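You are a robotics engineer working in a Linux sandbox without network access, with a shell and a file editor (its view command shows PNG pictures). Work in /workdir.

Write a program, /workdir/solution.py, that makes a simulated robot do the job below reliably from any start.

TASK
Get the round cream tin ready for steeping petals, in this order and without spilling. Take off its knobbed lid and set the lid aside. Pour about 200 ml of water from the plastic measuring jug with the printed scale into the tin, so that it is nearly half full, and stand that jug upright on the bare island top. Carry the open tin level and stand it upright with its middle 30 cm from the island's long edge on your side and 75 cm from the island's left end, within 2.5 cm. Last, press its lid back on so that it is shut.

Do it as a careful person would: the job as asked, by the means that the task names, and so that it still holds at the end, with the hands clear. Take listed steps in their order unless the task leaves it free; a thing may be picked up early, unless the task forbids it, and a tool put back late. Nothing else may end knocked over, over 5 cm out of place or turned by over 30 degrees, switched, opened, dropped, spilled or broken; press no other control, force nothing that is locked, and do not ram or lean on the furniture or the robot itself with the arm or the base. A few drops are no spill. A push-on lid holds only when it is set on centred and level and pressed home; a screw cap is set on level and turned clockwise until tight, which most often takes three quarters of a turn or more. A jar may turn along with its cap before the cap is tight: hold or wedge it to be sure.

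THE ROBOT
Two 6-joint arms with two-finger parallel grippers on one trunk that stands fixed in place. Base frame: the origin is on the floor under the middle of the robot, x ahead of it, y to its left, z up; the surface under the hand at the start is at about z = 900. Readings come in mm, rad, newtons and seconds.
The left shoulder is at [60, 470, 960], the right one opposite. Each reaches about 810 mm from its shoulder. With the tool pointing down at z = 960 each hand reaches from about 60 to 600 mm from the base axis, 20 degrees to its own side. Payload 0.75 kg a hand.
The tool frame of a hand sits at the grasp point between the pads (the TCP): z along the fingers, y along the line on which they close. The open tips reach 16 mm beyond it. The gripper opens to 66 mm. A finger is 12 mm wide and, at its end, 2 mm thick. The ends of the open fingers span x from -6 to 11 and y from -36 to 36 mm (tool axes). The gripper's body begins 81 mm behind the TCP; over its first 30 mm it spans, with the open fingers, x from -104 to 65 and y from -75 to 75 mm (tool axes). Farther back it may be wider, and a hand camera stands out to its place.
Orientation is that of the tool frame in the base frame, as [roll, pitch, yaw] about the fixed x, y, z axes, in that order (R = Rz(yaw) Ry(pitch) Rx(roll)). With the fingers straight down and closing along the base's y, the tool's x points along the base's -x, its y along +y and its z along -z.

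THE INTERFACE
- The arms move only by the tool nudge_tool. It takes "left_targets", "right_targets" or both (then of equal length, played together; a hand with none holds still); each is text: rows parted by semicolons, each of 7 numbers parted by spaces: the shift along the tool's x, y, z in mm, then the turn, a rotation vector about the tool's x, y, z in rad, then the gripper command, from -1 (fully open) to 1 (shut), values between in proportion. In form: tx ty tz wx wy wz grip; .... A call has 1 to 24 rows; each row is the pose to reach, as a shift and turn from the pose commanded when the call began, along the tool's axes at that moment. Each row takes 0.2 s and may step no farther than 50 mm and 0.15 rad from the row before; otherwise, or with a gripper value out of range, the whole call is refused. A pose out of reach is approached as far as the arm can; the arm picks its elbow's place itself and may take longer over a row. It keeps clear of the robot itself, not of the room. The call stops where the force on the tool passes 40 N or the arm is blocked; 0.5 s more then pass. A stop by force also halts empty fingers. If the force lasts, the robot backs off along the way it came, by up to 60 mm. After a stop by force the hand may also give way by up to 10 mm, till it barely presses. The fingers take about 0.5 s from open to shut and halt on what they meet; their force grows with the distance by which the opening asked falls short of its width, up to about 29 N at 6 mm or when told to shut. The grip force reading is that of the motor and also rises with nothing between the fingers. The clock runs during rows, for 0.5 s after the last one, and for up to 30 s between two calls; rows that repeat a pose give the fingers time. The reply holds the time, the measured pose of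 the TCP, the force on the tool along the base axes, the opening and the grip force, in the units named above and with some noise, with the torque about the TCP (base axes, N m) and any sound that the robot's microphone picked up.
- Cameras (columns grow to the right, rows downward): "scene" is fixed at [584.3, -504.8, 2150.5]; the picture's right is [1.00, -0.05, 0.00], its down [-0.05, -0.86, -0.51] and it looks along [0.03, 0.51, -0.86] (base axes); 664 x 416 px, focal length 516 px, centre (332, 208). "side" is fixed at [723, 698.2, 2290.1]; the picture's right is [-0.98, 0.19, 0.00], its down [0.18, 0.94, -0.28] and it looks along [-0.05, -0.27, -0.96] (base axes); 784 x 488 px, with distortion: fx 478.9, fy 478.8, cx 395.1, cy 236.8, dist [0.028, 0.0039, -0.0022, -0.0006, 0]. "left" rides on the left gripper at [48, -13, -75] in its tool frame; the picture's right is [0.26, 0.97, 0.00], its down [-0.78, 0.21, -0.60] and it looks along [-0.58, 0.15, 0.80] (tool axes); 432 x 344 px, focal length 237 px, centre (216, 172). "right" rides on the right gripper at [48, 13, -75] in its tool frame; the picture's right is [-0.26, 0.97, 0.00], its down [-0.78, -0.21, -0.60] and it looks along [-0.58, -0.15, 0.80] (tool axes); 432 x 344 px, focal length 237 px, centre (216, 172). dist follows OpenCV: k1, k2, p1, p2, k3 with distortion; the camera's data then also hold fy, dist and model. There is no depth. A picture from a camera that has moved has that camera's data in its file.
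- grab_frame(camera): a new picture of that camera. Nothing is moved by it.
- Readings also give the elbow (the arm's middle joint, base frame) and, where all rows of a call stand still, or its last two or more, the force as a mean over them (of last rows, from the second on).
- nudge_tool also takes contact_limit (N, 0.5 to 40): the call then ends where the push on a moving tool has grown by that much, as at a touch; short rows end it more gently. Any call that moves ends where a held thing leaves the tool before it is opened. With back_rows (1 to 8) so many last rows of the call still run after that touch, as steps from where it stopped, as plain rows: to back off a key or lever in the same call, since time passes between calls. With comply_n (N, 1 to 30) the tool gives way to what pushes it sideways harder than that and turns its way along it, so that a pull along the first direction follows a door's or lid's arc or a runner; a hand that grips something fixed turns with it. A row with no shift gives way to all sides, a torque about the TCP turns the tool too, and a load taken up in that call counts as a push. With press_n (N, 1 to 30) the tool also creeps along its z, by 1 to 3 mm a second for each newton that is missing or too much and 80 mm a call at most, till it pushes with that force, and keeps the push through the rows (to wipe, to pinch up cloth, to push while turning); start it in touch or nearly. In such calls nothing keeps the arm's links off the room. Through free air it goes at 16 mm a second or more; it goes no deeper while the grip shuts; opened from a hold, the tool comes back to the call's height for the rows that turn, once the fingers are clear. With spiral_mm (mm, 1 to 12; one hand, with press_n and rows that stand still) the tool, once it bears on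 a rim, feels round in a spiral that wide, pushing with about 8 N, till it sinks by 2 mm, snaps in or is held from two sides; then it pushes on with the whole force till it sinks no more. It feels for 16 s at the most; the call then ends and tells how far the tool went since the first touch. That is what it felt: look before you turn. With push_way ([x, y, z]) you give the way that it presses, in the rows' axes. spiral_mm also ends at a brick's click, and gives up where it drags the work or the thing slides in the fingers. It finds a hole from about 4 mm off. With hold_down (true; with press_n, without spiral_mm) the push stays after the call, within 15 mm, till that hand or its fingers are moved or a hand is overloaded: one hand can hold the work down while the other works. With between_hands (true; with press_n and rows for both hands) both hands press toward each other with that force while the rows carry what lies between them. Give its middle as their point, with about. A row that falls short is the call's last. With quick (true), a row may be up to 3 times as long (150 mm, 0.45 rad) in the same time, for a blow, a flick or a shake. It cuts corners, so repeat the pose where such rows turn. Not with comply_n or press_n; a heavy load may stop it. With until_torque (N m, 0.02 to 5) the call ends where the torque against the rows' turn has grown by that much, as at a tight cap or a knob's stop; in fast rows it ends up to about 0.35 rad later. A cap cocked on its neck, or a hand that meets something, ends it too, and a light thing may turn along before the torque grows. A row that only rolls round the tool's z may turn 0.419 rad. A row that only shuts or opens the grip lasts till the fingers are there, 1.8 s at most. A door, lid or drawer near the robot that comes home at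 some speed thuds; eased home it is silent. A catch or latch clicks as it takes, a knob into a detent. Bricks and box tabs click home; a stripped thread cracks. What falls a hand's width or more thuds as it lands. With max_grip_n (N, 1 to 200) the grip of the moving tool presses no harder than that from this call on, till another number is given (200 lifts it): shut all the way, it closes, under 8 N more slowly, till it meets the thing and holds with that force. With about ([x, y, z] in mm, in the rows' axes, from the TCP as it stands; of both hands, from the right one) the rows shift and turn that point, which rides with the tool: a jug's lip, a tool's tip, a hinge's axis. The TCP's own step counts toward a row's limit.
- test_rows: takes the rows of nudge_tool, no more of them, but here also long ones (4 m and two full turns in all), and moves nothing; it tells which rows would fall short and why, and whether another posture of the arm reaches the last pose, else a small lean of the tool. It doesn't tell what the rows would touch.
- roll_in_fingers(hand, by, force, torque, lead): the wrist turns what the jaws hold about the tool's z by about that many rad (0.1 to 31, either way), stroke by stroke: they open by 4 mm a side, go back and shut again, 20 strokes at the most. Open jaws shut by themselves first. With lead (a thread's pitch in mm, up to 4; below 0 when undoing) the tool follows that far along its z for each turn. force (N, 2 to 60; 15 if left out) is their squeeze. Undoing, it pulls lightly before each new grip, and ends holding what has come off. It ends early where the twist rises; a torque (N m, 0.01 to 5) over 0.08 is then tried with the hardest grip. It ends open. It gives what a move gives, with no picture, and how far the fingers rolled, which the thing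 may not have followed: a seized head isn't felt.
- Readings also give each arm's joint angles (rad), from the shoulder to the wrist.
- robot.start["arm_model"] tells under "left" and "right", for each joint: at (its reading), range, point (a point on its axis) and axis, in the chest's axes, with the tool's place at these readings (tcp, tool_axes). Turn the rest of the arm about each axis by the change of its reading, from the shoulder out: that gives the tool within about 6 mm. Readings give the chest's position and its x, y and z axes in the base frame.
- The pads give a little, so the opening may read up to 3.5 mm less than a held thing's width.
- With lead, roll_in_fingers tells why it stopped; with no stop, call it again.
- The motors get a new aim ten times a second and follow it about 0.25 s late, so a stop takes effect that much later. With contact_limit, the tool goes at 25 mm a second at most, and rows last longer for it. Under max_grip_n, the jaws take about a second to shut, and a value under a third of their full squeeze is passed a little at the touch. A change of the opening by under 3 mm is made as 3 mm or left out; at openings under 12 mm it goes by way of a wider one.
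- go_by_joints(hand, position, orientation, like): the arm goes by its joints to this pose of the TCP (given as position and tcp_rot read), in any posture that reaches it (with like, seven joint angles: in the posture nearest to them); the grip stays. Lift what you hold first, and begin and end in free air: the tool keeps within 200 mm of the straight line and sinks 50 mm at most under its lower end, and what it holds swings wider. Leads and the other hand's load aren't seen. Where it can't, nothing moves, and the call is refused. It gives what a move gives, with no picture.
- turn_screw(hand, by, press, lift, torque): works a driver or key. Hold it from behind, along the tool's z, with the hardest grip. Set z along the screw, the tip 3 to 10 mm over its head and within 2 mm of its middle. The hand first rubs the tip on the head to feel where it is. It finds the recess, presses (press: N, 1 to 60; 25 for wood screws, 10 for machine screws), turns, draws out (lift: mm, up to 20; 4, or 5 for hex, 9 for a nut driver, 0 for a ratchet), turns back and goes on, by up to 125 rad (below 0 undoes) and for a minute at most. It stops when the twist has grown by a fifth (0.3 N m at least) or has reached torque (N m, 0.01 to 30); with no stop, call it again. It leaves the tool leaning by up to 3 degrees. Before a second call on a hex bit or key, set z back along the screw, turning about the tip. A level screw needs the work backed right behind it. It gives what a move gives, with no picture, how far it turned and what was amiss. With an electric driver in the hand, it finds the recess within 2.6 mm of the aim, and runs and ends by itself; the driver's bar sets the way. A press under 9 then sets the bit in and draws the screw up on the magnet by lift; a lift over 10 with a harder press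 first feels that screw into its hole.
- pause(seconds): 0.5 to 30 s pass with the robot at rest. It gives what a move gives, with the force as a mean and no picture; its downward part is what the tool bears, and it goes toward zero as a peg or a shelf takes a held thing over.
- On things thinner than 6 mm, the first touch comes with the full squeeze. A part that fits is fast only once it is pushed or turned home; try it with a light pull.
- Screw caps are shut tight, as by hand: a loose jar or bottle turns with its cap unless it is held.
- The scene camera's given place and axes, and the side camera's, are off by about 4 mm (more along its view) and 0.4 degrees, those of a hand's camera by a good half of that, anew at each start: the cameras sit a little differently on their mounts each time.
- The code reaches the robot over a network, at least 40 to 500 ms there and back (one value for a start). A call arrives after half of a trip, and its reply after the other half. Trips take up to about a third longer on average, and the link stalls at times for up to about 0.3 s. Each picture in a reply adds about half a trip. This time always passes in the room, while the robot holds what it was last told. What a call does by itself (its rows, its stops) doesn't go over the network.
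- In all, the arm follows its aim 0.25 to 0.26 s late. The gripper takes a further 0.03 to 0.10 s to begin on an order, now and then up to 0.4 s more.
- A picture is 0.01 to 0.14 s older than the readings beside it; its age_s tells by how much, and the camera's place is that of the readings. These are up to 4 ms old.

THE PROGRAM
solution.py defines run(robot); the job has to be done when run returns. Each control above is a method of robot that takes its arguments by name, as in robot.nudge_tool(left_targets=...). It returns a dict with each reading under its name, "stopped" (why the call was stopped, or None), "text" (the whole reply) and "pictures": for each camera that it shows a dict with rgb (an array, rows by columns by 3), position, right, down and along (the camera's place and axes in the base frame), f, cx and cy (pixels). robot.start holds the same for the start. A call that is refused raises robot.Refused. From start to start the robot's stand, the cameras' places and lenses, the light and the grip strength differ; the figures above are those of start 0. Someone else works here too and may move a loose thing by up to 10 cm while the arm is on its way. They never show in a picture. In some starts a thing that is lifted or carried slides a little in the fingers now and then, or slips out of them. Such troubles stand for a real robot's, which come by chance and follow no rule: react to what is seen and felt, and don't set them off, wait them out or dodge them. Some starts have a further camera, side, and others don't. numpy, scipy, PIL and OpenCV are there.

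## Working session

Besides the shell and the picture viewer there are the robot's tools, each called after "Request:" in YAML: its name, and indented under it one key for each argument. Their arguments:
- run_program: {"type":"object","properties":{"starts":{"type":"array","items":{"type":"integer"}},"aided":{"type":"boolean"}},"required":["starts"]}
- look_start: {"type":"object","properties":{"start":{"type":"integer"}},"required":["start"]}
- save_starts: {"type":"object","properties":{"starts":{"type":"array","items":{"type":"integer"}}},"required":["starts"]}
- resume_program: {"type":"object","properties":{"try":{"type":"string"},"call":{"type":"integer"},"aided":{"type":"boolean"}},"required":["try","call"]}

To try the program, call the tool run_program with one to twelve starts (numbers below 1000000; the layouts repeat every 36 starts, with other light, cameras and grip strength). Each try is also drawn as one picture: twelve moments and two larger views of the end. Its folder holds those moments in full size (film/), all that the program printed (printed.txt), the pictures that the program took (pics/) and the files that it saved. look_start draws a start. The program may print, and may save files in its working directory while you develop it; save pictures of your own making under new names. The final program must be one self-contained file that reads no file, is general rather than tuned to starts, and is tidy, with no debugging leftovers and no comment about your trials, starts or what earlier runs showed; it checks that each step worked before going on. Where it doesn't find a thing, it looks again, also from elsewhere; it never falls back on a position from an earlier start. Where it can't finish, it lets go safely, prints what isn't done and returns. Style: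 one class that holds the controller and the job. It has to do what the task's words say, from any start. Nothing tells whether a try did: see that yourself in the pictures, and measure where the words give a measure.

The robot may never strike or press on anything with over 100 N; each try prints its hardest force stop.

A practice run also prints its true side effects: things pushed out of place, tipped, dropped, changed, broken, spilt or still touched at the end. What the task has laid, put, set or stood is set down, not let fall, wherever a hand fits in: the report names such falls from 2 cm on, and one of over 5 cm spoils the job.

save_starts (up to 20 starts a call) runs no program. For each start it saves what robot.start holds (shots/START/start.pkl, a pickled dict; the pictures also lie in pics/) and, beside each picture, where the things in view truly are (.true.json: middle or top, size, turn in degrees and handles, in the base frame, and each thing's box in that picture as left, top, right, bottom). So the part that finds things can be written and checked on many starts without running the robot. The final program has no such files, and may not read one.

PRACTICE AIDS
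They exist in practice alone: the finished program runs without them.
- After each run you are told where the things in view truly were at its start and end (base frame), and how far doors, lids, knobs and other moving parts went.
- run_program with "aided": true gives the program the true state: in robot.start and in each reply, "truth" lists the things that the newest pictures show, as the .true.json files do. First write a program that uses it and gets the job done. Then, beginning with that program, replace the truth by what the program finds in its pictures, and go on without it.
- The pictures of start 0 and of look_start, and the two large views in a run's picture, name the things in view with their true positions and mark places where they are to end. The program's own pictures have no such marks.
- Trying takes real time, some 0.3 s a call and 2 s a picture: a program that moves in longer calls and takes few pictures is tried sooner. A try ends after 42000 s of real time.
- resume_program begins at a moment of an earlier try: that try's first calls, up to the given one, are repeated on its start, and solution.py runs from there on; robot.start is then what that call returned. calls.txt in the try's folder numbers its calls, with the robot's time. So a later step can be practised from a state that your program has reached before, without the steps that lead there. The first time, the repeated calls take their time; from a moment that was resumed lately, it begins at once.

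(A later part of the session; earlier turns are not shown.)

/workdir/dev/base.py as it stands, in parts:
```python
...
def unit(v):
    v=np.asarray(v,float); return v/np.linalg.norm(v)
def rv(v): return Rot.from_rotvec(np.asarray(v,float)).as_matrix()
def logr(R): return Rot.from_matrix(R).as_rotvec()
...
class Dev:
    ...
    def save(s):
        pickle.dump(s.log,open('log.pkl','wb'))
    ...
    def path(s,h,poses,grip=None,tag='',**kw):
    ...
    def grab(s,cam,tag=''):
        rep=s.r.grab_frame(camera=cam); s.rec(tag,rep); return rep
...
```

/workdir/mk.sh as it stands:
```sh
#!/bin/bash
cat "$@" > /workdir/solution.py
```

View /workdir/v/s.png

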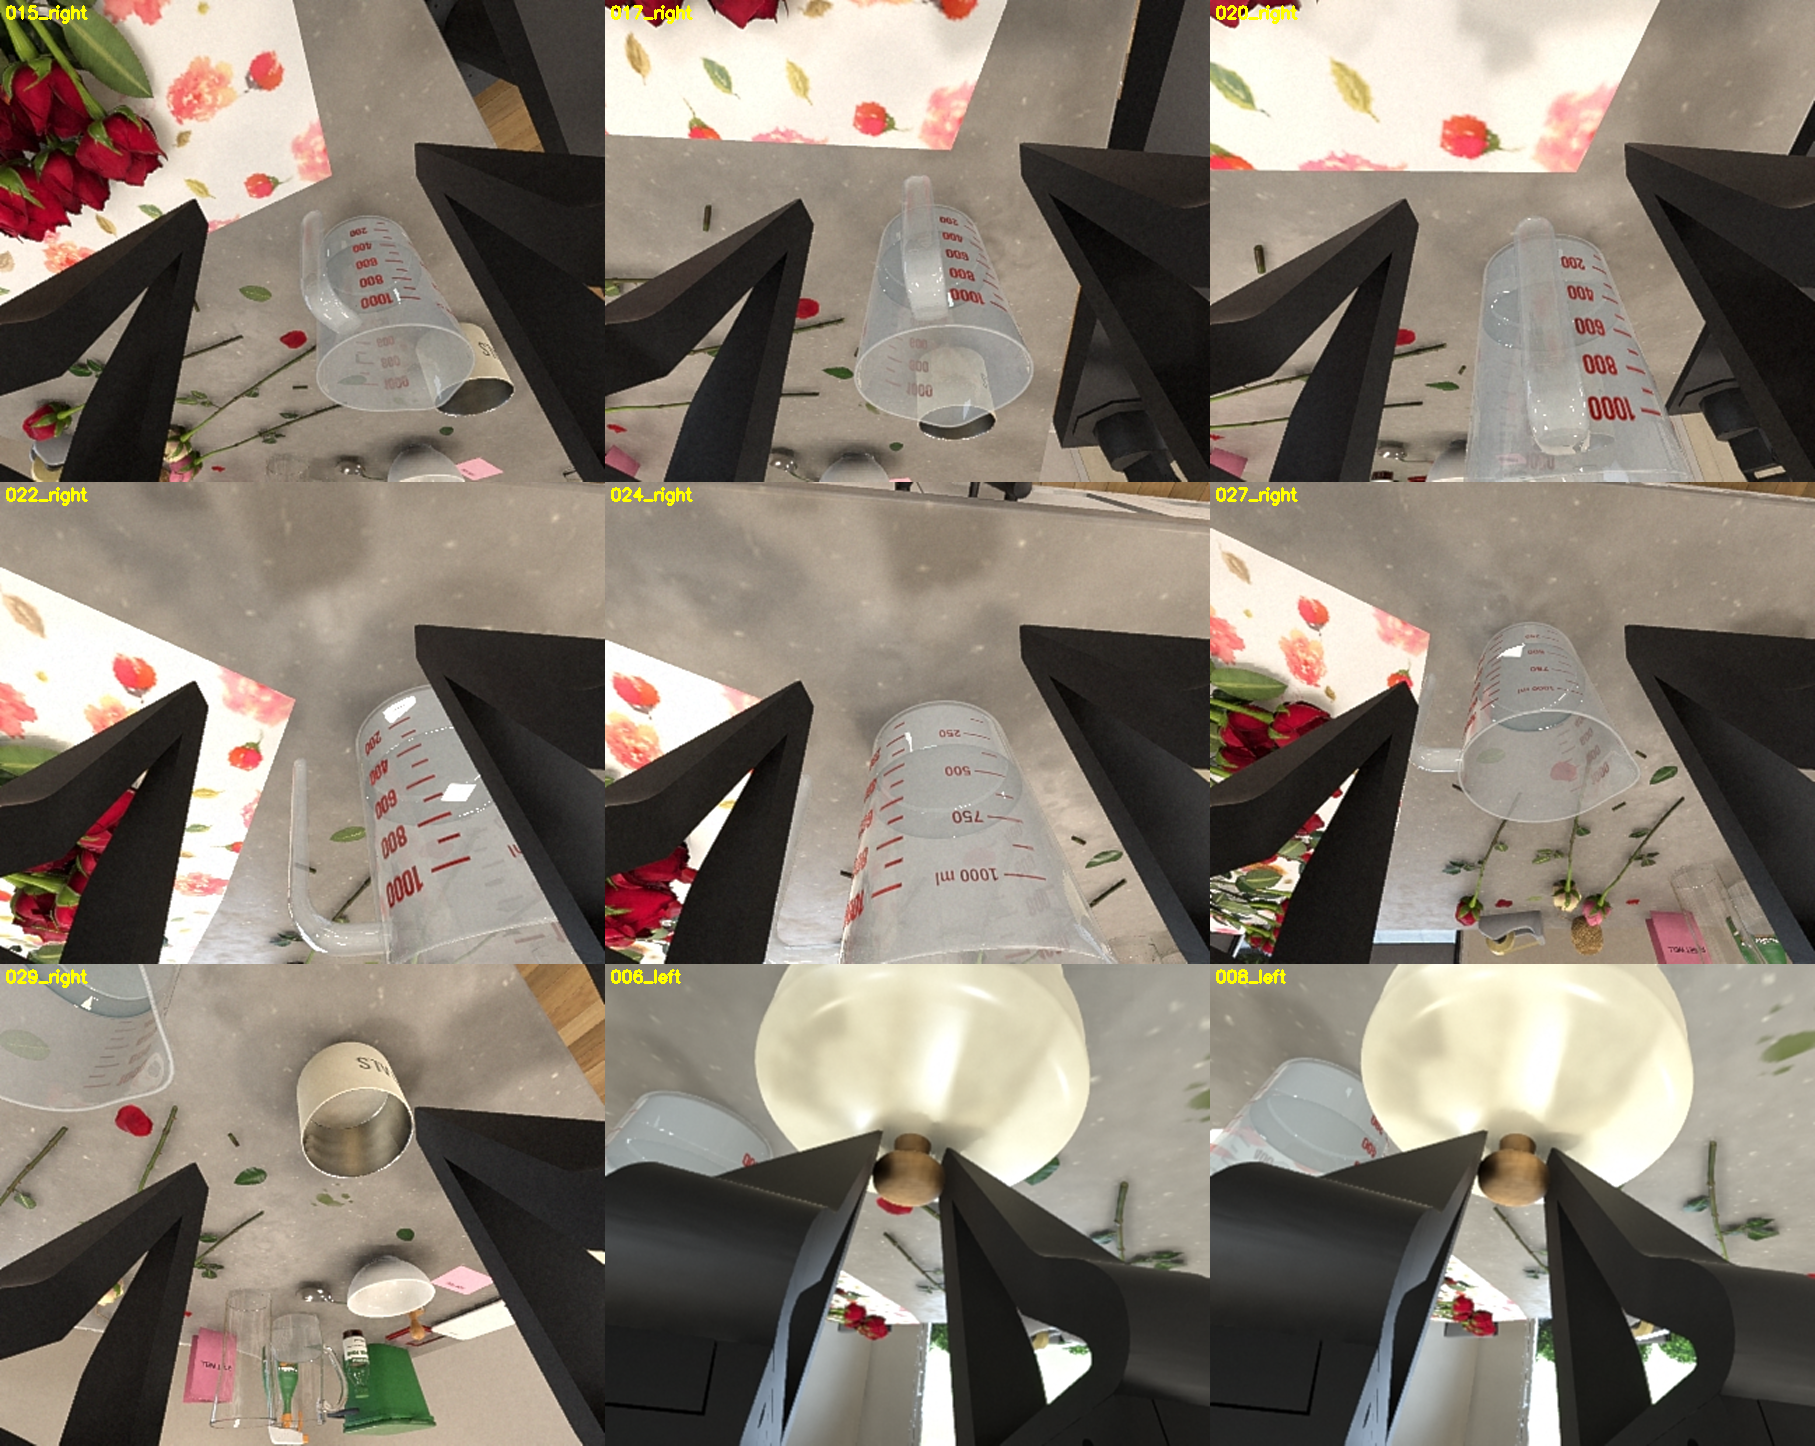

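```bash
cd /workdir; cat > dev/kin.py <<'E'
class Arm:
    """Kinematics of one arm, from the start's arm model."""
    def __init__(s, model, chest, chest_axes):
        A=np.array(chest_axes,float).T
        keep=[i for i,a in enumerate(model['axis']) if np.linalg.norm(a)>.5]
        s.keep=keep
        s.q0=np.array(model['at'])[keep]; s.lim=np.array(model['range'])[keep]
        s.pt=np.array(model['point'])[keep]@A.T+chest
        s.ax=np.array([unit(a) for a in np.array(model['axis'])[keep]@A.T])
        s.p0=A@np.array(model['tcp'])+chest
        u,_,vt=np.linalg.svd(A@np.array(model['tool_axes']).T); s.R0=u@vt
        s.shoulder=s.pt[1]
    def chain(s,q):
        R=np.eye(3); t=np.zeros(3); pts=[]; axes=[]
        for a,p,d in zip(s.ax,s.pt,q-s.q0):
            pts.append(R@p+t); axes.append(R@a)
            Q=cv2.Rodrigues(a*d)[0]; t=R@(p-Q@p)+t; R=R@Q
        return R@s.p0+t, R@s.R0, np.array(pts), np.array(axes)
    def jac(s,q):
        p,R,pts,axes=s.chain(q)
        return p,R,np.vstack([np.cross(axes,p-pts).T,axes.T])
    def ik(s,p,R,q):
        q=np.array(q,float); W=np.array([1,1,1,200,200,200.])
        for _ in range(60):
            p1,R1,J=s.jac(q); e=np.r_[p-p1,logr(R@R1.T)]*W
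            if np.linalg.norm(e)<.05: break
            J=J*W[:,None]; dq=np.linalg.solve(J.T@J+25*np.eye(6),J.T@e)
            q=np.clip(q+dq*min(1,.4/np.abs(dq).max()),s.lim[:,0]+.05,s.lim[:,1]-.05)
        return q,np.linalg.norm(e)
E
cat > tools.py <<'E'
import pickle,json,glob,sys
exec(open('/workdir/dev/base.py').read()); exec(open('/workdir/dev/kin.py').read())
def load(run):
    return pickle.load(open(glob.glob(f'/workdir/runs/{run}*/log.pkl')[0],'rb'))
def pics(log,cam):
    out=[];last=None
    for tag,rep,cmd in log:
        if 'left_position' in rep: last=rep
        if cam in rep.get('pictures',{}): out.append((rep['pictures'][cam],last,rep.get('truth'),tag))
    return out
def proj(c,P):
    X=(np.asarray(P,float)-c['position'])@np.array([c['right'],c['down'],c['along']]).T
    x=X[...,0]/X[...,2]; y=X[...,1]/X[...,2]
    if 'dist' in c:
        k1,k2,p1,p2,k3=c['dist']; r2=x*x+y*y; g=1+r2*(k1+r2*(k2+r2*k3))
        x,y=x*g+2*p1*x*y+p2*(r2+2*x*x), y*g+p1*(r2+2*y*y)+2*p2*x*y
    return np.stack([c['cx']+c['f']*x,c['cy']+c.get('fy',c['f'])*y],-1)
def circ(c,r,n=72):
    a=np.linspace(0,2*np.pi,n); return np.array(c,float)+r*np.c_[np.cos(a),np.sin(a),0*a]
def canvas(c,sc=2):
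    return cv2.resize(c['rgb'][:,:,::-1].copy(),None,fx=sc,fy=sc,interpolation=cv2.INTER_CUBIC)
def draw(im,uv,sc=2,col=(0,255,0),dots=False,off=0.0):
    uv=np.clip(np.nan_to_num(np.asarray(uv)),-2000,2000)
    pts=np.round(((uv+off+.5)*sc-.5)*16).astype(np.int32)
    if dots:
        for p in pts.reshape(-1,2): cv2.circle(im,(int(p[0]),int(p[1])),16,col,-1,cv2.LINE_AA,4)
    else: cv2.polylines(im,[pts],False,col,1,cv2.LINE_AA,4)
def sheet(ims,cols,out='/workdir/v/s.png'):
    H=max(i.shape[0] for i in ims); W=max(i.shape[1] for i in ims)
    ims=[cv2.copyMakeBorder(i,0,H-i.shape[0],0,W-i.shape[1],0) for i in ims]
    while len(ims)%cols: ims.append(ims[0]*0)
    cv2.imwrite(out,np.vstack([np.hstack(ims[i:i+cols]) for i in range(0,len(ims),cols)]))
def start(n): return pickle.load(open(f'/workdir/shots/{n}/start.pkl','rb'))
def truths(n):
    T={}
    for f in glob.glob(f'/workdir/shots/{n}/pics/*.true.json'):
        for t in json.load(open(f))['things']: T.setdefault(t['name'],t)
    return T
E
python3 - <<'E'
from tools import *
log=load('005'); st=log[0][1]
arm=Arm(st['arm_model']['right'],np.array(st['chest position']),st['chest axes'])
for tag,rep,cmd in log:
    if 'right_position' in rep and tag in 'abcdefg':
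        q=np.array(rep['right_joint angles'])[arm.keep]; p,R,_,_=arm.chain(q)
        print(tag,np.degrees(q),p-rep['right_position'],np.degrees(logr(R@Rot.from_euler('xyz',rep['right_tcp_rot']).as_matrix().T)))
ims=[]
for c,rep,tr,tag in pics(log,'right')[1:]:
    im=canvas(c,1.3)
    for C,r in [([410,-165,900],50),([410,-165,1045],60),([410,72,900],48),([410,72,980],48)]:
        draw(im,proj(c,circ(C,r)),1.3)
    draw(im,proj(c,[[410,-245,940],[410,-245,1020]]),1.3,(255,0,0))
    draw(im,proj(c,[[250,y,900] for y in range(-500,600,20)]),1.3,(255,0,0))
    ims.append(im)
sheet([ims[i] for i in (0,1,3,4,5,6)],3)
E
```

```text
a [ 24.9  -7.5  89.   -0.3  98.8 -34.9] [0.1 0.1 0.2] [ 0.  -0.1  0.1]
b [ 24.4   4.7  78.4  -0.3  97.4 -65.7] [-0.2 -0.1 -0.1] [-0.   0.  -0.1]
c [ 19.6   4.5  96.1   8.8  77.9 -72.1] [-0.3  0.  -0.7] [-0.1  0.1 -0. ]
d [ 43.3  -7.7 108.1  -2.7  76.5  28.8] [-0.5  0.1 -0.7] [0.  0.  0.1]
e [ 52.9  -0.7 101.   -3.5  76.6  38.5] [-0.5  0.  -0.7] [-0.  0. -0.]
f [53.   0.1 77.  -3.5 99.4 37.6] [-0.2  0.  -0.3] [0.  0.1 0. ]
g [ 55.8  38.4  14.5  -2.2 114.1   7.4] [ 0.1  0.  -0.2] [ 0.1  0.  -0. ]
```

View /workdir/v/s.png

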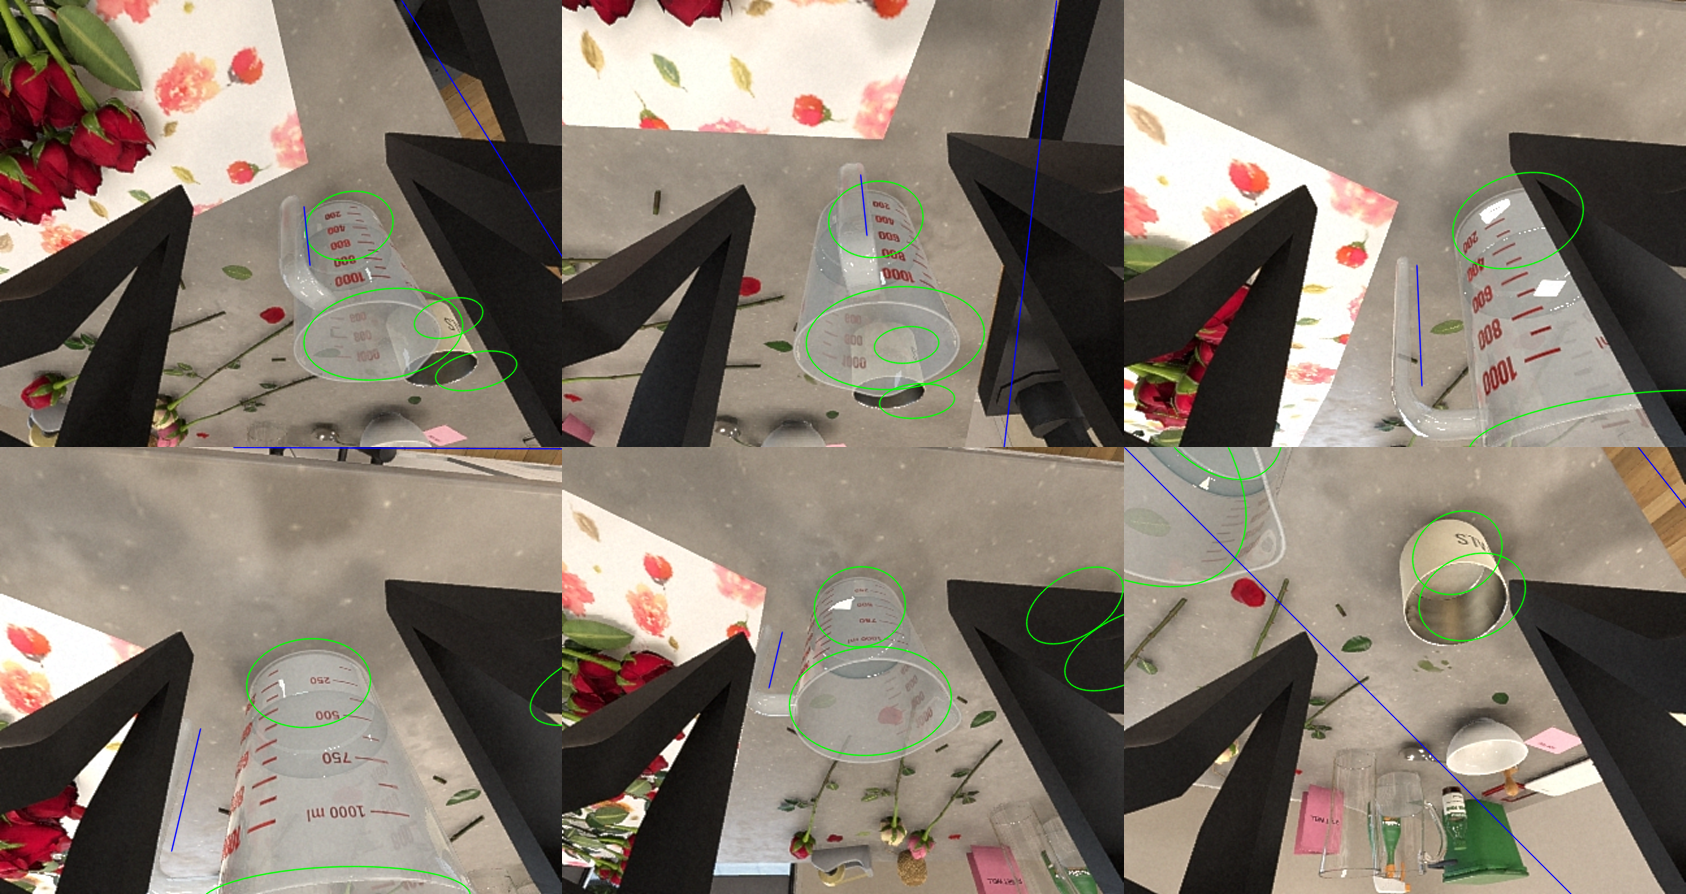

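```bash
cd /workdir; cat > dev/more.py <<'E'
def setup(d):
    st=d.r.start if hasattr(d,'r') else d
    arms={h:Arm(st['arm_model'][h],np.array(st['chest position']),st['chest axes']) for h in('left','right')}
    return arms
CAM={'left':(np.array([48,-13,-75.]),np.array([[.26,.97,0],[-.78,.21,-.6],[-.58,.15,.8]]).T),
     'right':(np.array([48,13,-75.]),np.array([[-.26,.97,0],[-.78,-.21,-.6],[-.58,-.15,.8]]).T)}
for _h in CAM:
    _u,_,_v=np.linalg.svd(CAM[_h][1]); CAM[_h]=(CAM[_h][0],_u@_v)
def lookat(arm,h,C,T,q0,zmin=990):
    z=unit(np.array(T,float)-C); x=unit(np.cross(z,[0.01,0.02,1])); best=None
    for spin in np.radians(np.arange(0,360,15)):
        Rc=np.c_[x,np.cross(z,x),z]@rv([0,0,spin]); R=Rc@CAM[h][1].T; p=C-R@CAM[h][0]
        q,e=arm.ik(p,R,q0)
        if e>1 or q[4]<.35 or abs(q[3])>1.9: continue
        cost=np.sum((q-q0)**2*[1,1,1,1,1,.5])+3*(R[2,2]+1)**2
        if best is None or cost<best[0]: best=(cost,p,R,q)
    return best
def jpath(arm,q0,q1):
    n=2
    while True:
        P=[arm.chain(q0+(q1-q0)*k/n)[:2] for k in range(n+1)]
        if all(np.linalg.norm(a[0]-b[0])<35 and np.linalg.norm(logr(a[1]@b[1].T))<.13 for a,b in zip(P,P[1:])): return P[1:]
        n+=1
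E
cat > dev/e1.py <<'E'
def plan(arms,st):
    jug=np.array([410,-165,975.]); tin=np.array([410,70,950.]); out=[]
    seq={'right':[(jug,az,el,r) for az,el,r in [(-100,50,300),(-80,40,270),(-60,35,270),(-45,45,280),(-70,55,280),(-90,30,260),(-110,25,250),(-130,25,240),(-150,25,230),(-170,25,230),(170,30,230),(150,40,250),(180,50,260),(-150,50,260),(-120,60,270),(-90,75,280),(180,80,280),(-20,65,290),(-20,50,290),(-60,70,280)]]+[(tin,az,el,r) for az,el,r in [(-130,55,350),(-140,45,300),(-160,45,280),(-140,60,330)]]+[(jug,-130,55,330)],
         'left':[(tin,az,el,r) for az,el,r in [(150,50,280),(130,40,230),(160,30,220),(180,35,220),(140,65,230),(100,60,230),(80,40,230),(60,50,240),(100,80,250),(120,50,300)]]+[(jug,az,el,r) for az,el,r in [(110,40,380),(120,35,330),(130,35,330),(100,35,360),(85,35,400),(110,35,450)]]}
    for h in seq:
        q=np.array(st[h+'_joint angles'])[arms[h].keep]
        for T,az,el,r in seq[h]:
            a,e=np.radians([az,el]); C=T+r*np.array([np.cos(a)*np.cos(e),np.sin(a)*np.cos(e),np.sin(e)])
            b=lookat(arms[h],h,C,T,q)
            if b is None: print('no',h,az,el,r); continue
            out.append((h,jpath(arms[h],q,b[3]),b[3])); q=b[3]
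    return out
def run(robot):
    d=Dev(robot); arms=setup(d); d.show=lambda *a:None
    try:
        for h,P,q in plan(arms,robot.start):
            r=d.path(h,P+[P[-1]]*2); d.grab(h)
            if r['stopped']: print(r['stopped']); return
    finally: d.save()
E
python3 - <<'E'
from tools import *
exec(open('dev/more.py').read()); exec(open('dev/e1.py').read())
st=start(0); arms=setup(st)
for h,P,q in plan(arms,st):
    pts=np.array([p+R@np.array(v) for p,R in P for v in [(0,36,16),(0,-36,16),(0,0,16),(65,75,-81),(65,-75,-81),(-104,75,-81),(-104,-75,-81),(-104,0,-81),(65,0,-81)]])
    def dist(c,r,top): 
        a=np.maximum(np.linalg.norm(pts[:,:2]-c,axis=1)-r,0); b=np.maximum(pts[:,2]-top,0); return np.hypot(a,b).min()
    print(h,len(P),P[-1][0].round(),np.degrees(q).round(),round(pts[:,2].min()),round(dist([410,-175],80,1045)),round(dist([410,70],51,1010)))
E
```

```text
no right -20 50 290
right 10 [ 384. -301. 1133.] [ 20.  10.  65.  16. 116. -45.] 1107 82 315
right 3 [ 432. -304. 1087.] [ 15.  21.  60.  20. 115. -71.] 1061 54 300
right 5 [ 484. -296. 1074.] [  15.   34.   40.   18.  119. -101.] 1054 54 280
right 6 [ 509. -261. 1106.] [  20.   30.   38.   12.  108. -136.] 1061 56 276
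right 6 [ 449. -271. 1128.] [ 28.  20.  49.  -2. 112. -97.] 1088 63 255
right 8 [ 408. -315. 1056.] [ 10.  11.  83.  29. 100. -73.] 1030 45 258
right 3 [ 358. -302. 1039.] [  9.  -6. 108.  37.  81. -63.] 1013 47 312
right 3 [ 320. -269. 1034.] [ 20. -18. 121.  35.  62. -38.] 1009 42 279
right 4 [ 297. -227. 1031.] [ 32. -24. 130.  36.  42.  -3.] 1000 35 237
right 4 [ 283. -185. 1030.] [ 58. -19. 123. -15.  43.  60.] 991 40 200
right 3 [ 289. -142. 1041.] [ 65.  -7. 107. -24.  58.  88.] 1009 38 157
right 5 [ 303. -100. 1075.] [ 66.   1.  92. -24.  66. 120.] 1022 39 132
right 5 [ 298. -162. 1103.] [ 48. -10.  97.   9.  68.  66.] 1047 38 142
right 5 [ 311. -218. 1103.] [ 32. -10.  97.  24.  81.  21.] 1070 42 200
right 3 [ 360. -242. 1130.] [ 18.   7.  76.  39. 106.  17.] 1080 45 242
right 6 [ 406. -211. 1160.] [ 17.  20.  57.  50. 110.  61.] 1104 61 246
right 3 [ 373. -162. 1162.] [ 32.  22.  44.  32. 115.  67.] 1133 90 206
right 12 [ 491. -189. 1156.] [ 18.  28.  42.  42.  98. 136.] 1132 94 205
right 6 [ 441. -217. 1155.] [12. 17. 66. 57. 98. 86.] 1107 95 247
right 10 [ 310.  -42. 1162.] [46. 15. 60. 37. 85. 47.] 1106 70 166
right 4 [ 292.  -25. 1096.] [55. 13. 71. 20. 75. 32.] 1065 90 120
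right 3 [ 280.   26. 1082.] [64. 18. 66.  7. 67. 61.] 1051 86 101
right 5 [ 315.   -4. 1158.] [50. 14. 64. 34. 70. 71.] 1062 80 105
right 9 [ 317. -270. 1170.] [ 18.  -5.  81.  35. 107.  13.] 1124 82 155
left 6 [ 301.  133. 1092.] [55.  9. 72. -0. 95. 11.] 1076 185 97
left 4 [ 339.  155. 1036.] [ 48.   3.  92.   1.  72. -16.] 1019 181 55
left 5 [ 302.  110. 1011.] [ 63.   4.  98. -17.  61.  35.] 993 145 52
left 5 [ 301.   69. 1021.] [ 64.  10.  88. -14.  66.  65.] 997 141 53
left 7 [ 361.  105. 1076.] [36. 12. 79. 38. 78. 46.] 997 147 32
left 3 [ 393.  137. 1072.] [26. 24. 70. 52. 96. 29.] 1024 176 45
left 8 [ 424.  178. 1039.] [ 23.  40.  47.  46. 119. -19.] 1001 203 45
left 13 [ 460.  157. 1062.] [ 37.  35.  38.   3. 106. -97.] 999 168 43
left 6 [ 409.  101. 1107.] [ 59.  33.  38. -33. 106. -99.] 1048 110 49
left 8 [ 343.  191. 1108.] [ 52.   1.  81. -16.  89. -46.] 1082 121 87
left 5 [ 337.   47. 1159.] [ 66.  16.  55. -23.  86. -55.] 1092 175 110
left 4 [ 313.    9. 1109.] [ 69.  22.  54. -20.  85. -28.] 1079 127 104
left 2 [ 284.  -11. 1109.] [ 74.  29.  43. -24.  94. -16.] 1079 125 113
left 4 [ 373.   56. 1126.] [ 53.  21.  51.   1.  87. -52.] 1082 126 93
left 4 [ 435.   90. 1149.] [ 43.  21.  48.   6.  84. -87.] 1106 165 96
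left 5 [ 310.  115. 1178.] [ 57.   5.  63.  -4.  91. -39.] 1127 199 117
```

```bash
cd /workdir; ./mk.sh dev/base.py dev/kin.py dev/more.py dev/e1.py
```

```text
(no output)
```

Request:
run_program:
  starts: [0]

```text
start 0: the program ran to its end; ended at 90 s after 80 calls; force stops 0; side effects: none; picture: runs/006_start0/film.png
truly, at the start (base frame, mm): petal tin middle [410.0, 70.0, 940.0], turned -90.0 degrees; measuring jug middle [410.0, -165.0, 972.0], turned -90.0 degrees; island top top [710.0, 350.0, 900.0], turned -90.0 degrees; lid middle [410.0, 70.0, 988.0], turned -90.0 degrees; rose petal middle [336.0, -574.0, 903.0], turned -19.0 degrees; rose middle [420.0, -566.0, 926.0], turned -106.0 degrees; short rose middle [468.0, -473.0, 932.0], turned -130.0 degrees; stem offcut middle [356.0, -620.0, 902.0], turned 175.0 degrees; rose middle [442.0, -566.0, 925.0], turned -119.0 degrees; rose middle [476.0, -580.0, 942.0], turned -130.0 degrees; rose middle [446.0, -602.0, 920.0], turned -133.0 degrees; rose middle [488.0, -620.0, 929.0], turned -131.0 degrees; rose leaf middle [444.0, -689.0, 902.0], turned -101.0 degrees; rose middle [505.0, -615.0, 928.0], turned -138.0 degrees; rose leaf middle [547.0, -622.0, 901.0], turned -46.0 degrees; rose leaf middle [569.0, -610.0, 901.0], turned -23.0 degrees
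truly, at the end (base frame, mm): petal tin middle [410.0, 70.0, 940.0], turned -90.0 degrees; measuring jug middle [410.0, -165.0, 972.0], turned -90.0 degrees; island top top [710.0, 350.0, 900.0], turned -90.0 degrees; lid middle [410.0, 70.0, 988.0], turned -90.0 degrees; rose middle [420.0, -566.0, 926.0], turned -106.0 degrees; short rose middle [468.0, -473.0, 932.0], turned -130.0 degrees; stem offcut middle [530.0, 13.0, 903.0], turned 59.0 degrees; rose leaf middle [545.0, -183.0, 902.0], turned -61.0 degrees; rose leaf middle [572.0, 60.0, 901.0], turned -27.0 degrees; rose middle [476.0, -580.0, 942.0], turned -130.0 degrees; rose middle [442.0, -566.0, 925.0], turned -119.0 degrees; stem offcut middle [612.0, -222.0, 903.0], turned -124.0 degrees; rose middle [446.0, -602.0, 920.0], turned -133.0 degrees; rose petal middle [568.0, -84.0, 903.0], turned 19.0 degrees; rose leaf middle [540.0, 337.0, 901.0], turned 76.0 degrees; rose petal middle [612.0, -404.0, 902.0], turned -4.0 degrees
no right -20 50 290
```

```bash
cd /workdir; ls runs
```

```text
003_start0
004_start0
004_start2
005_start0
006_start0
```

```bash
cd /workdir; cat > sfm.py <<'E'
from tools import *
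from scipy.optimize import least_squares
from scipy.sparse import lil_matrix
import sys
log=load(sys.argv[1])
V=[(h,c,rep) for h in('right','left') for c,rep,_,_ in pics(log,h)]
sift=cv2.SIFT_create(contrastThreshold=0.012)
F=[]
for h in('right','left'):
    G=np.array([c['rgb'].mean(2) for hh,c,_ in V if hh==h]); m=(np.percentile(G,80,axis=0)>75).astype(np.uint8)
    m=cv2.erode(m,np.ones((7,7)))
    for hh,c,_ in V:
        if hh!=h: continue
        g=cv2.cvtColor(c['rgb'],cv2.COLOR_RGB2GRAY)
        k,d=sift.detectAndCompute(g,m*255); d=np.sqrt(d/d.sum(1,keepdims=True))
        F.append((np.array([x.pt for x in k])-.25,d.astype(np.float32)))
print([len(f[0]) for f in F])
Rs=[np.array([c['right'],c['down'],c['along']]).T for _,c,_ in V]; Rs=[Rot.from_matrix(R).as_matrix() for R in Rs]; Cs=[c['position'] for _,c,_ in V]
f=V[0][1]['f']; pp=np.array([215.5,171.5])
def rays(uv): x=np.c_[(uv-pp)/f,np.ones(len(uv))]; return x/np.linalg.norm(x,axis=1,keepdims=True)
par={}
def find(a):
    while par.setdefault(a,a)!=a: a=par[a]
    return a
bf=cv2.BFMatcher()
for i in range(len(V)):
    for j in range(i+1,len(V)):
        if np.linalg.norm(Cs[i]-Cs[j])>260: continue
        m=[a for a,b in bf.knnMatch(F[i][1],F[j][1],k=2) if a.distance<.75*b.distance]
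        if len(m)<12: continue
        a=np.array([x.queryIdx for x in m]); b=np.array([x.trainIdx for x in m])
        ra=rays(F[i][0][a])@Rs[i].T; rb=rays(F[j][0][b])@Rs[j].T; n=np.cross(ra,unit(Cs[j]-Cs[i])); n/=np.linalg.norm(n,axis=1,keepdims=True)
        ok=np.abs((n*rb).sum(1))<.1; a=a[ok]; b=b[ok]
        if len(a)<12: continue
        E,inl=cv2.findEssentialMat(F[i][0][a],F[j][0][b],f,tuple(pp),cv2.RANSAC,.999,.8)
        if inl is None or inl.sum()<12: continue
        for x,y in zip(a[inl[:,0]>0],b[inl[:,0]>0]): par[find((i,x))]=find((j,y))
T={}
for k in list(par): T.setdefault(find(k),[]).append(k)
T=[t for t in T.values() if len(t)>=3 and len({i for i,_ in t})==len(t)]
def tri(t):
    A=np.zeros((3,3)); b=np.zeros(3)
    for i,k in t:
        r=Rs[i]@rays(F[i][0][[k]])[0]; P=np.eye(3)-np.outer(r,r); A+=P; b+=P@Cs[i]
    return np.linalg.solve(A+1e-9*np.eye(3),b)
X=np.array([tri(t) for t in T]); ok=(X[:,2]>800)&(X[:,2]<1100)&(np.abs(X[:,1])<1200)&(X[:,0]<1300)
T=[t for t,o in zip(T,ok) if o]; X=X[ok]
ci=np.array([i for t in T for i,_ in t]); pi=np.array([n for n,t in enumerate(T) for _ in t]); uv=np.array([F[i][0][k] for t in T for i,k in t])
print(len(T),np.bincount(ci))
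R0=np.array(Rs); C0=np.array(Cs); R=R0.copy(); C=C0.copy(); N=len(V)
def hat(v): 
    H=np.zeros(v.shape+(3,)); H[...,0,1]=-v[...,2];H[...,0,2]=v[...,1];H[...,1,0]=v[...,2];H[...,1,2]=-v[...,0];H[...,2,0]=-v[...,1];H[...,2,1]=v[...,0]; return H
import scipy.sparse as sp, scipy.sparse.linalg as sl
for it in range(45):
    D=X[pi]-C[ci]; Y=np.einsum('nji,nj->ni',R[ci],D); z=np.maximum(Y[:,2],30); e=uv-(pp+f*Y[:,:2]/z[:,None])
    Jp=np.zeros((len(z),2,3)); Jp[:,0,0]=Jp[:,1,1]=f/z; Jp[:,:,2]=-f*Y[:,:2]/z[:,None]**2
    JX=Jp@R[ci].transpose(0,2,1); Jw=JX@hat(D)
    s=max(.4,10*.85**it); w=1/np.sqrt(1+(e**2).sum(1)/s**2)/s
    rows=np.repeat(np.arange(2*len(z)),9); cols=np.repeat(np.c_[ci[:,None]*6+np.arange(6),6*N+pi[:,None]*3+np.arange(3)],2,axis=0).ravel()
    J=sp.csr_matrix(((np.concatenate([-JX,Jw,JX],2)*w[:,None,None]).ravel(),(rows,cols)))
    pw=np.r_[np.tile([1/8.]*3+[1/.04]*3,N)**2,np.full(3*len(X),1e-4)]
    pr=np.r_[np.c_[C0-C,Rot.from_matrix(R0@R.transpose(0,2,1)).as_rotvec()].ravel(),np.zeros(3*len(X))]
    dx=sl.spsolve((J.T@J+sp.diags(pw)).tocsc(),J.T@(e*w[:,None]).ravel()+pw*pr)
    dc=dx[:6*N].reshape(N,6); C+=dc[:,:3]; R=Rot.from_rotvec(dc[:,3:]).as_matrix()@R; X+=dx[6*N:].reshape(-1,3)
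en=np.linalg.norm(e,axis=1); print('median px',np.median(en))
good=np.array([np.max(en[pi==n])<1.2 for n in range(len(X))])
pickle.dump((V,C,R,X[good],np.bincount(ci[en<1],minlength=N)),open(f'v/sfm{sys.argv[1]}.pkl','wb'))
import matplotlib; matplotlib.use('Agg'); import matplotlib.pyplot as plt
fig,a=plt.subplots(1,2,figsize=(14,6)); X=X[good]
a[0].scatter(X[:,0],X[:,1],c=X[:,2],s=4); a[0].axis('equal'); a[1].scatter(X[:,1],X[:,2],c=X[:,0],s=4); plt.savefig('v/s.png')
E
python3 -c "import matplotlib" ; time python3 sfm.py 006
```

```text
[1424, 578, 572, 456, 541, 495, 567, 568, 606, 554, 522, 556, 819, 685, 628, 654, 472, 536, 492, 415, 650, 608, 578, 563, 833, 572, 656, 695, 552, 538, 520, 471, 488, 415, 383, 597, 920, 777, 842, 619, 734, 733]
412 [  0  65  71  44  42  52  67  53  64  22   7   0  15   7  26  12  29  12  40  63  15  16  19  13  29  12  52  15   4  15  48  43   0   0  20  26 138 146 125
  84  40 141]
median px 0.16641085605863218Traceback (most recent call last):
  File "<string>", line 1, in <module>
    import matplotlib
ModuleNotFoundError: No module named 'matplotlib'
Traceback (most recent call last):
  File "/workdir/sfm.py", line 68, in <module>
    import matplotlib; matplotlib.use('Agg'); import matplotlib.pyplot as plt
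    ^^^^^^^^^^^^^^^^^
ModuleNotFoundError: No module named 'matplotlib'

real	0m4.682s
user	0m6.094s
sys	0m0.282s
```

```bash
cd /workdir; cat > plane.py <<'E'
from tools import *
import sys
def hat(v): 
    H=np.zeros(v.shape+(3,)); H[...,0,1]=-v[...,2];H[...,0,2]=v[...,1];H[...,1,0]=v[...,2];H[...,1,2]=-v[...,0];H[...,2,0]=-v[...,1];H[...,2,1]=v[...,0]; return H
def solve(log,dy=0,verbose=True):
    V=[(h,c,rep) for h in('right','left') for c,rep,_,_ in pics(log,h)]
    masks={}
    for h in('right','left'):
        G=np.array([c['rgb'].mean(2) for hh,c,_ in V if hh==h]); masks[h]=cv2.erode((np.percentile(G,80,axis=0)>75).astype(np.uint8),np.ones((5,5)))
    R0=np.array([Rot.from_matrix(np.array([c['right'],c['down'],c['along']]).T).as_matrix() for _,c,_ in V]); C0=np.array([c['position'] for _,c,_ in V])
    R=R0.copy(); C=C0.copy(); N=len(V); f=V[0][1]['f']; pp=np.array([215.5,171.5])
    res=1.25; xs=np.arange(255,950,res); ys=np.arange(-620,700,res)+dy; G=np.stack([*np.meshgrid(xs,ys),np.full((len(ys),len(xs)),900.)],-1)
    def pj(i,P): Y=(P-C[i])@R[i]; return pp+f*Y[...,:2]/np.maximum(Y[...,2:],1)
    for rnd,(rad,half) in enumerate([(22,14),(8,12),(3,10)]):
        I=[];M=[];K=[]
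        for i,(h,c,_) in enumerate(V):
            m=masks[h].copy()
            for hull in ([circ([410,-165+dy,900],56),circ([410,-165+dy,1048],68),circ([410,-245+dy,1040],20),circ([410,-245+dy,920],20),circ([410,-95+dy,1045],15)],[circ([410,70+dy,900],53),circ([410,70+dy,1005],55)]):
                P=np.vstack(hull); P=P[((P-C[i])@R[i])[:,2]>20]
                if len(P): cv2.fillConvexPoly(m,cv2.convexHull(np.clip(pj(i,P),-3000,3000).astype(np.int32)),0)
            uv=pj(i,G).astype(np.float32); D=G-C[i]; dist=np.linalg.norm(D,axis=2)
            g=cv2.remap(c['rgb'].astype(np.float32).mean(2),uv,None,cv2.INTER_CUBIC); mm=(cv2.remap(m,uv,None,cv2.INTER_NEAREST)>0)&(dist**2/(C[i][2]-900)/f<4.5)
            g=np.log(np.maximum(g,0)+10); g=cv2.GaussianBlur(g,(0,0),1.0)-cv2.GaussianBlur(g,(0,0),5); g[~mm]=0
            mm=cv2.erode(mm.astype(np.uint8),np.ones((2*half+5,)*2),borderValue=0); mm[:half+rad+1]=0;mm[-half-rad-1:]=0;mm[:,:half+rad+1]=0;mm[:,-half-rad-1:]=0
            k=cv2.goodFeaturesToTrack(np.tanh(g*12),150,.01,14,mask=mm,blockSize=7)
            I.append(np.tanh(g*6)); M.append(mm); K.append(np.zeros((0,2),int) if k is None else k[:,0].astype(int))
        obs=[]
        for i in range(N):
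            for j in range(N):
                if i==j: continue
                for x,y in K[i][M[j][K[i][:,1],K[i][:,0]]>0][:(25 if rnd==0 else 60)]:
                    s=cv2.matchTemplate(I[j][y-half-rad:y+half+rad+1,x-half-rad:x+half+rad+1],I[i][y-half:y+half+1,x-half:x+half+1],cv2.TM_CCOEFF_NORMED)
                    _,mx,_,(a,b)=cv2.minMaxLoc(s)
                    if mx<.72 or min(a,b)==0 or max(a,b)==2*rad: continue
                    da=.5*(s[b,a-1]-s[b,a+1])/(s[b,a-1]-2*mx+s[b,a+1]); db=.5*(s[b-1,a]-s[b+1,a])/(s[b-1,a]-2*mx+s[b+1,a])
                    obs.append((i,j,*pj(i,G[y,x]),*pj(j,G[y,x]+[(a+da-rad)*res,(b+db-rad)*res,0])))
        obs=np.array(obs); a=obs[:,0].astype(int); b=obs[:,1].astype(int)
        def hit(k,uv):
            r=np.einsum('nij,nj->ni',R[k],np.c_[(uv-pp)/f,np.ones(len(k))]); D=r*((900-C[k,2])/r[:,2])[:,None]
            A=np.zeros((len(k),2,3)); A[:,0,0]=A[:,1,1]=1; A[:,:,2]=-r[:,:2]/r[:,2:]
            return (C[k]+D)[:,:2],np.concatenate([A,-A@hat(D)],2)
        import scipy.sparse as sp
        for it in range(25):
            pa,Ja=hit(a,obs[:,2:4]); pb,Jb=hit(b,obs[:,4:6]); e=pb-pa
            s=max(.5,rad*.6*.8**it); w=1/(1+(e**2).sum(1)/s**2)/s/4
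            cols=np.repeat(np.c_[a[:,None]*6+np.arange(6),b[:,None]*6+np.arange(6)],2,axis=0).ravel()
            J=sp.csr_matrix(((np.concatenate([Ja,-Jb],2)*w[:,None,None]).ravel(),(np.repeat(np.arange(2*len(a)),12),cols)),shape=(2*len(a),6*N))
            pw=np.tile([1/6.]*3+[1/.04]*3,N)**2; pr=np.c_[C0-C,Rot.from_matrix(R0@R.transpose(0,2,1)).as_rotvec()].ravel()
            H=(J.T@J).toarray(); g=J.T@(e*w[:,None]).ravel()
            # leave the scale to the priors
            v=np.c_[C-[410,0,900],np.zeros((N,3))].ravel(); v/=np.linalg.norm(v); P=np.eye(6*N)-np.outer(v,v); H=P@H@P; g=P@g
            dc=np.linalg.solve(H+np.diag(pw),g+pw*pr).reshape(N,6); C+=dc[:,:3]; R=Rot.from_rotvec(dc[:,3:]).as_matrix()@R
        en=np.linalg.norm(e,axis=1); cnt=np.bincount(np.r_[a[en<1.2],b[en<1.2]],minlength=N)
        if verbose: print(len(en),np.median(en),cnt)
    return V,C,R,cnt,C0,R0
if __name__=='__main__':
    out=solve(load(sys.argv[1]),float(sys.argv[2])); pickle.dump(out,open(f'v/pl{sys.argv[1]}.pkl','wb'))
E
time python3 plane.py 006 0
python3 - <<'E'
from tools import *
V,C,R,cnt,C0,R0=pickle.load(open('v/pl006.pkl','rb'))
for i in range(0,len(V),2): print(V[i][0],cnt[i],C[i]-C0[i],np.degrees(logr(R[i]@R0[i].T)),np.degrees(V[i][2][V[i][0]+'_joint angles']).round())
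E
```

```text
5709 1.654602222439084 [ 47 156  91  69  16  95  82 100 112  52  43  38  33  15 142 128 125 104  74 118  86 103  84  85 157 217 161 105  63  42 196  48  36  49 247 240 247 249 216
 242 161 280]
8758 0.8359762546196796 [ 38 239 145 145  31 226 132 159 170  79  83  63  54  68 279 369 275 218 118 184 200 188 160 204 337 408 320 111  89  80 521 405 184  87 430 453 591 565 472
 569 330 629]
8778 0.5541784803573626 [ 44 328 197 152  18 273 193 235 255 135 132  68  87 113 346 411 345 268 176 235 243 230 182 226 423 464 382 159 107 113 600 594 243  92 488 568 654 593 523
 644 397 754]
right 44 [-2.4  0.7  0.8] [1.4 1.6 2. ] [ -0. -19.   0.  91.  -0. 109.   0.]
right 197 [ 0.8 -0.4 -1.5] [ 1.7 -0.1  1.9] [ 16.  21.   0.  60.  20. 116. -70.]
right 18 [-0.7  1.   2.2] [2.  0.1 0.9] [  20.   33.    0.   37.   12.  109. -135.]
right 193 [-2.2 -2.1  1. ] [ 1.8 -1.6  1. ] [ 10.  12.   0.  82.  29. 100. -73.]
right 255 [-3.3 -0.7 -0.7] [ 0.6 -2.5  0.4] [ 19. -17.   0. 121.  35.  63. -39.]
right 132 [-1.9  1.7 -2. ] [-1.2 -0.2  0.9] [ 58. -19.   0. 123. -16.  44.  60.]
right 87 [-1.3 -1.3 -0.9] [-0.5  0.5  1.2] [ 67.   1.   0.  93. -25.  66. 120.]
right 346 [-2.6  1.5 -0.2] [ 1.2 -1.2  1.3] [32. -9.  0. 97. 23. 81. 21.]
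right 345 [ 1.3 -2.3  2.7] [ 2.6 -1.5  0.5] [ 18.  19.   0.  58.  50. 110.  61.]
right 176 [ 1.8 -2.  -0.1] [ 1.1 -1.7  1.5] [ 19.  28.   0.  41.  41.  99. 136.]
right 243 [ 3.4  1.7 -0.3] [ 1.4 -1.5  0.4] [46. 17.  0. 61. 36. 86. 48.]
right 182 [ 7.   1.7 -5. ] [-0.3 -0.8  0.9] [63. 18.  0. 66.  7. 68. 61.]
right 423 [-2.7  1.5  0.7] [ 2.2 -1.6  1.3] [ 19.  -3.   0.  80.  34. 107.  13.]
left 382 [-1.1 -1.9  0.5] [-0.1  1.8 -1. ] [54. 10.  0. 72. -1. 95. 12.]
left 107 [-1.2 -0.8 -0.4] [ 0.6  1.3 -0.1] [ 63.   5.   0.  99. -17.  61.  35.]
left 600 [-1.9 -0.6  2.5] [-1.6 -0.4 -0.7] [36. 11.  0. 80. 38. 78. 46.]
left 243 [-2.   5.8  2.1] [-3.1 -0.  -0.6] [ 23.  40.   0.  47.  46. 119. -19.]
left 488 [ 4.2  1.4 -2. ] [ 1.   2.6 -0.4] [ 59.  35.   0.  37. -33. 106. -99.]
left 654 [ 3.4 -0.1 -2.6] [ 1.6  1.2 -0.5] [ 66.  16.   0.  54. -23.  87. -55.]
left 523 [ 5.3 -0.3 -2.4] [ 1.7  1.4 -0.6] [ 74.  28.   0.  44. -24.  94. -17.]
left 397 [ 2.   2.7 -1.1] [ 0.4  0.5 -1.2] [ 43.  22.   0.  49.   6.  84. -87.]
real	0m19.934s
user	0m21.157s
sys	0m0.304s
```

```bash
cd /workdir; cat > errm.py <<'E'
from tools import *
exec(open('dev/more.py').read())
from scipy.optimize import least_squares
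def grav(arm,q):
    p,R,pts,ax=arm.chain(q)
    # rough masses: upper arm, forearm, wrist, gripper
    ms=[(1,.8,(pts[1]+pts[2])/2),(2,.55,pts[2]*.65+pts[4]*.35),(3,.4,pts[2]*.15+pts[4]*.85),(5,.75,p+R@np.array([-12,0,-105.]))]
    return np.array([sum(np.cross(c-pts[j],[0,0,-9.81*m])@ax[j] for k,m,c in ms if k>=j)/1000 for j in range(6)])
V,C,R,cnt,C0,R0=pickle.load(open(f'v/pl{sys.argv[1]}.pkl','rb'))
arms=setup(V[0][2])
data=[]
for i,(h,c,rep) in enumerate(V):
    if cnt[i]<60: continue
    q=np.array(rep[h+'_joint angles'])[arms[h].keep]; p,Rt,pts,ax=arms[h].chain(q)
    J=np.vstack([np.cross(ax,C0[i]-pts).T,ax.T]); data.append((h,i,J,grav(arms[h],q),Rt,q))
def build(mode):
    A=[];b=[]
    for h,i,J,tau,Rt,q in data:
        o=0 if h=='left' else 1
        row=np.zeros((6,4+24+10)); row[0,0]=row[1,1]=1; row[:3,2]=np.cross([0,0,1],C0[i]-[410,0,900]); row[5,2]=1; row[:3,3]=C0[i]-[410,0,900]
        row[:,4+12*o:10+12*o]=J; row[:3,10+12*o:13+12*o]=Rt; row[3:,13+12*o:16+12*o]=Rt
        if mode>0: row[:,28:33]=(J*tau)[:,1:]
        if mode>1: row[:,33:38]=(J*np.tanh(tau/.03))[:,1:]
        W=np.array([1,1,1,300,300,300.]); A.append(row*W[:,None]); b.append(np.r_[C[i]-C0[i],logr(R[i]@R0[i].T)]*W)
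    return np.vstack(A),np.concatenate(b)
np.set_printoptions(precision=2)
for mode in range(3):
    A,b=build(mode); sd=np.r_[20,20,.05,.05,[.02]*6,[2]*3,[.005]*3,[.02]*6,[2]*3,[.005]*3,[.02]*5,[.02]*5]
    x=np.linalg.solve(A.T@A+np.diag(1/sd**2),A.T@b); e=(b-A@x).reshape(-1,6)
    print(mode,'rms mm',e[:,:3].std(0),'deg',np.degrees(e[:,3:].std(0)/300),'gauge',x[:2],np.degrees(x[2]),x[3]*100)
    print('  offL',np.degrees(x[4:10]),x[10:13],np.degrees(x[13:16]),'\n  offR',np.degrees(x[16:22]),x[22:25],np.degrees(x[25:28]),'\n  k',np.degrees(x[28:33]),'play',np.degrees(x[33:38]))
for (h,i,J,tau,Rt,q),r in zip(data,e): print(h[0],i,np.degrees(np.linalg.lstsq(np.vstack([J*np.array([1,1,1,300,300,300])[:,None],np.eye(6)*30]),np.r_[r,np.zeros(6)],rcond=None)[0]),tau[1:]) if i%3==0 else 0
E
python3 errm.py 006
```

```text
0 rms mm [1.9  1.76 1.51] deg [0.38 0.35 0.38] gauge [-5.99 -0.3 ] 0.1387007769237887 -0.8585214064968203
  offL [-1.1   0.92 -1.5   1.33  1.11 -2.06] [ 1.61 -0.69 -0.53] [0.25 0.21 0.12] 
  offR [-1.05  0.29 -0.06  1.08 -0.69 -2.66] [ 0.8   3.2  -1.64] [ 0.15 -0.14 -0.2 ] 
  k [0. 0. 0. 0. 0.] play [0. 0. 0. 0. 0.]
1 rms mm [1.83 1.72 1.3 ] deg [0.35 0.39 0.36] gauge [-6.32 -0.39] 0.16153286135478365 -0.9660600991936182
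  offL [-1.14  0.74 -3.59  1.34  1.21 -2.09] [ 1.64 -0.62 -0.54] [0.24 0.19 0.12] 
  offR [-1.07  0.15 -2.13  1.01 -0.64 -2.69] [ 0.93  3.34 -1.83] [ 0.11 -0.12 -0.21] 
  k [ 0.03  0.52 -0.22 -0.11  2.83] play [0. 0. 0. 0. 0.]
2 rms mm [1.8  1.72 1.25] deg [0.34 0.4  0.35] gauge [-6.6  -0.31] 0.18325500926259797 -0.9887458579991684
  offL [-1.15  0.46 -1.98  1.33  1.36 -2.08] [ 1.54 -0.46 -0.21] [0.21 0.13 0.12] 
  offR [-1.08 -0.16 -0.38  1.01 -0.63 -2.81] [ 0.91  3.37 -1.96] [ 0.1  -0.14 -0.21] 
  k [ 0.04  0.67 -0.89 -0.13  0.58] play [ 0.3  -2.36  0.22 -0.01  0.29]
r 3 [ 0.52 -0.05 -0.04 -0.61  0.09 -0.55] [ 7.88  3.44 -0.26 -0.16  0.01]
r 6 [ 0.12 -0.03 -0.47 -0.33  0.38  0.37] [ 6.15  3.62 -0.4  -0.14  0.03]
r 9 [ 0.35 -0.1  -0.02 -1.07 -0.49  1.12] [ 2.72  4.07 -0.23  0.33  0.05]
r 12 [ 0.1  -0.58  0.52  0.22  0.08  0.5 ] [5.27 3.98 0.34 0.18 0.04]
r 15 [-0.09 -0.52  0.58  0.33 -0.29 -0.24] [ 5.65  3.71 -0.41 -0.    0.05]
r 18 [ 0.35  0.56 -1.12 -0.25  0.46  0.87] [ 7.52  3.56 -0.38  0.12 -0.02]
r 21 [-0.3   0.66 -1.08 -0.2   0.5   0.34] [ 6.9   4.06 -0.18  0.28  0.04]
r 24 [ 0.26 -0.27  0.15  0.24 -0.13  0.14] [ 4.56  3.69 -0.36  0.06  0.05]
l 27 [0.12 0.   0.03 0.15 0.11 0.21] [ 5.68  3.98 -0.03  0.23 -0.  ]
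l 30 [ 0.34 -0.27  0.19 -0.25 -0.6   0.22] [ 6.38  3.96 -0.36  0.14  0.05]
l 33 [ 0.27 -0.04 -0.36 -0.05  0.18  0.59] [ 8.3   3.61 -0.12 -0.03  0.  ]
l 36 [-0.09  0.59 -0.91 -0.18  0.53 -0.27] [ 6.79  3.87  0.2   0.31 -0.05]
l 39 [-0.02  0.37 -0.81  0.03  0.4   0.16] [ 7.4   3.89 -0.08  0.28 -0.02]
```

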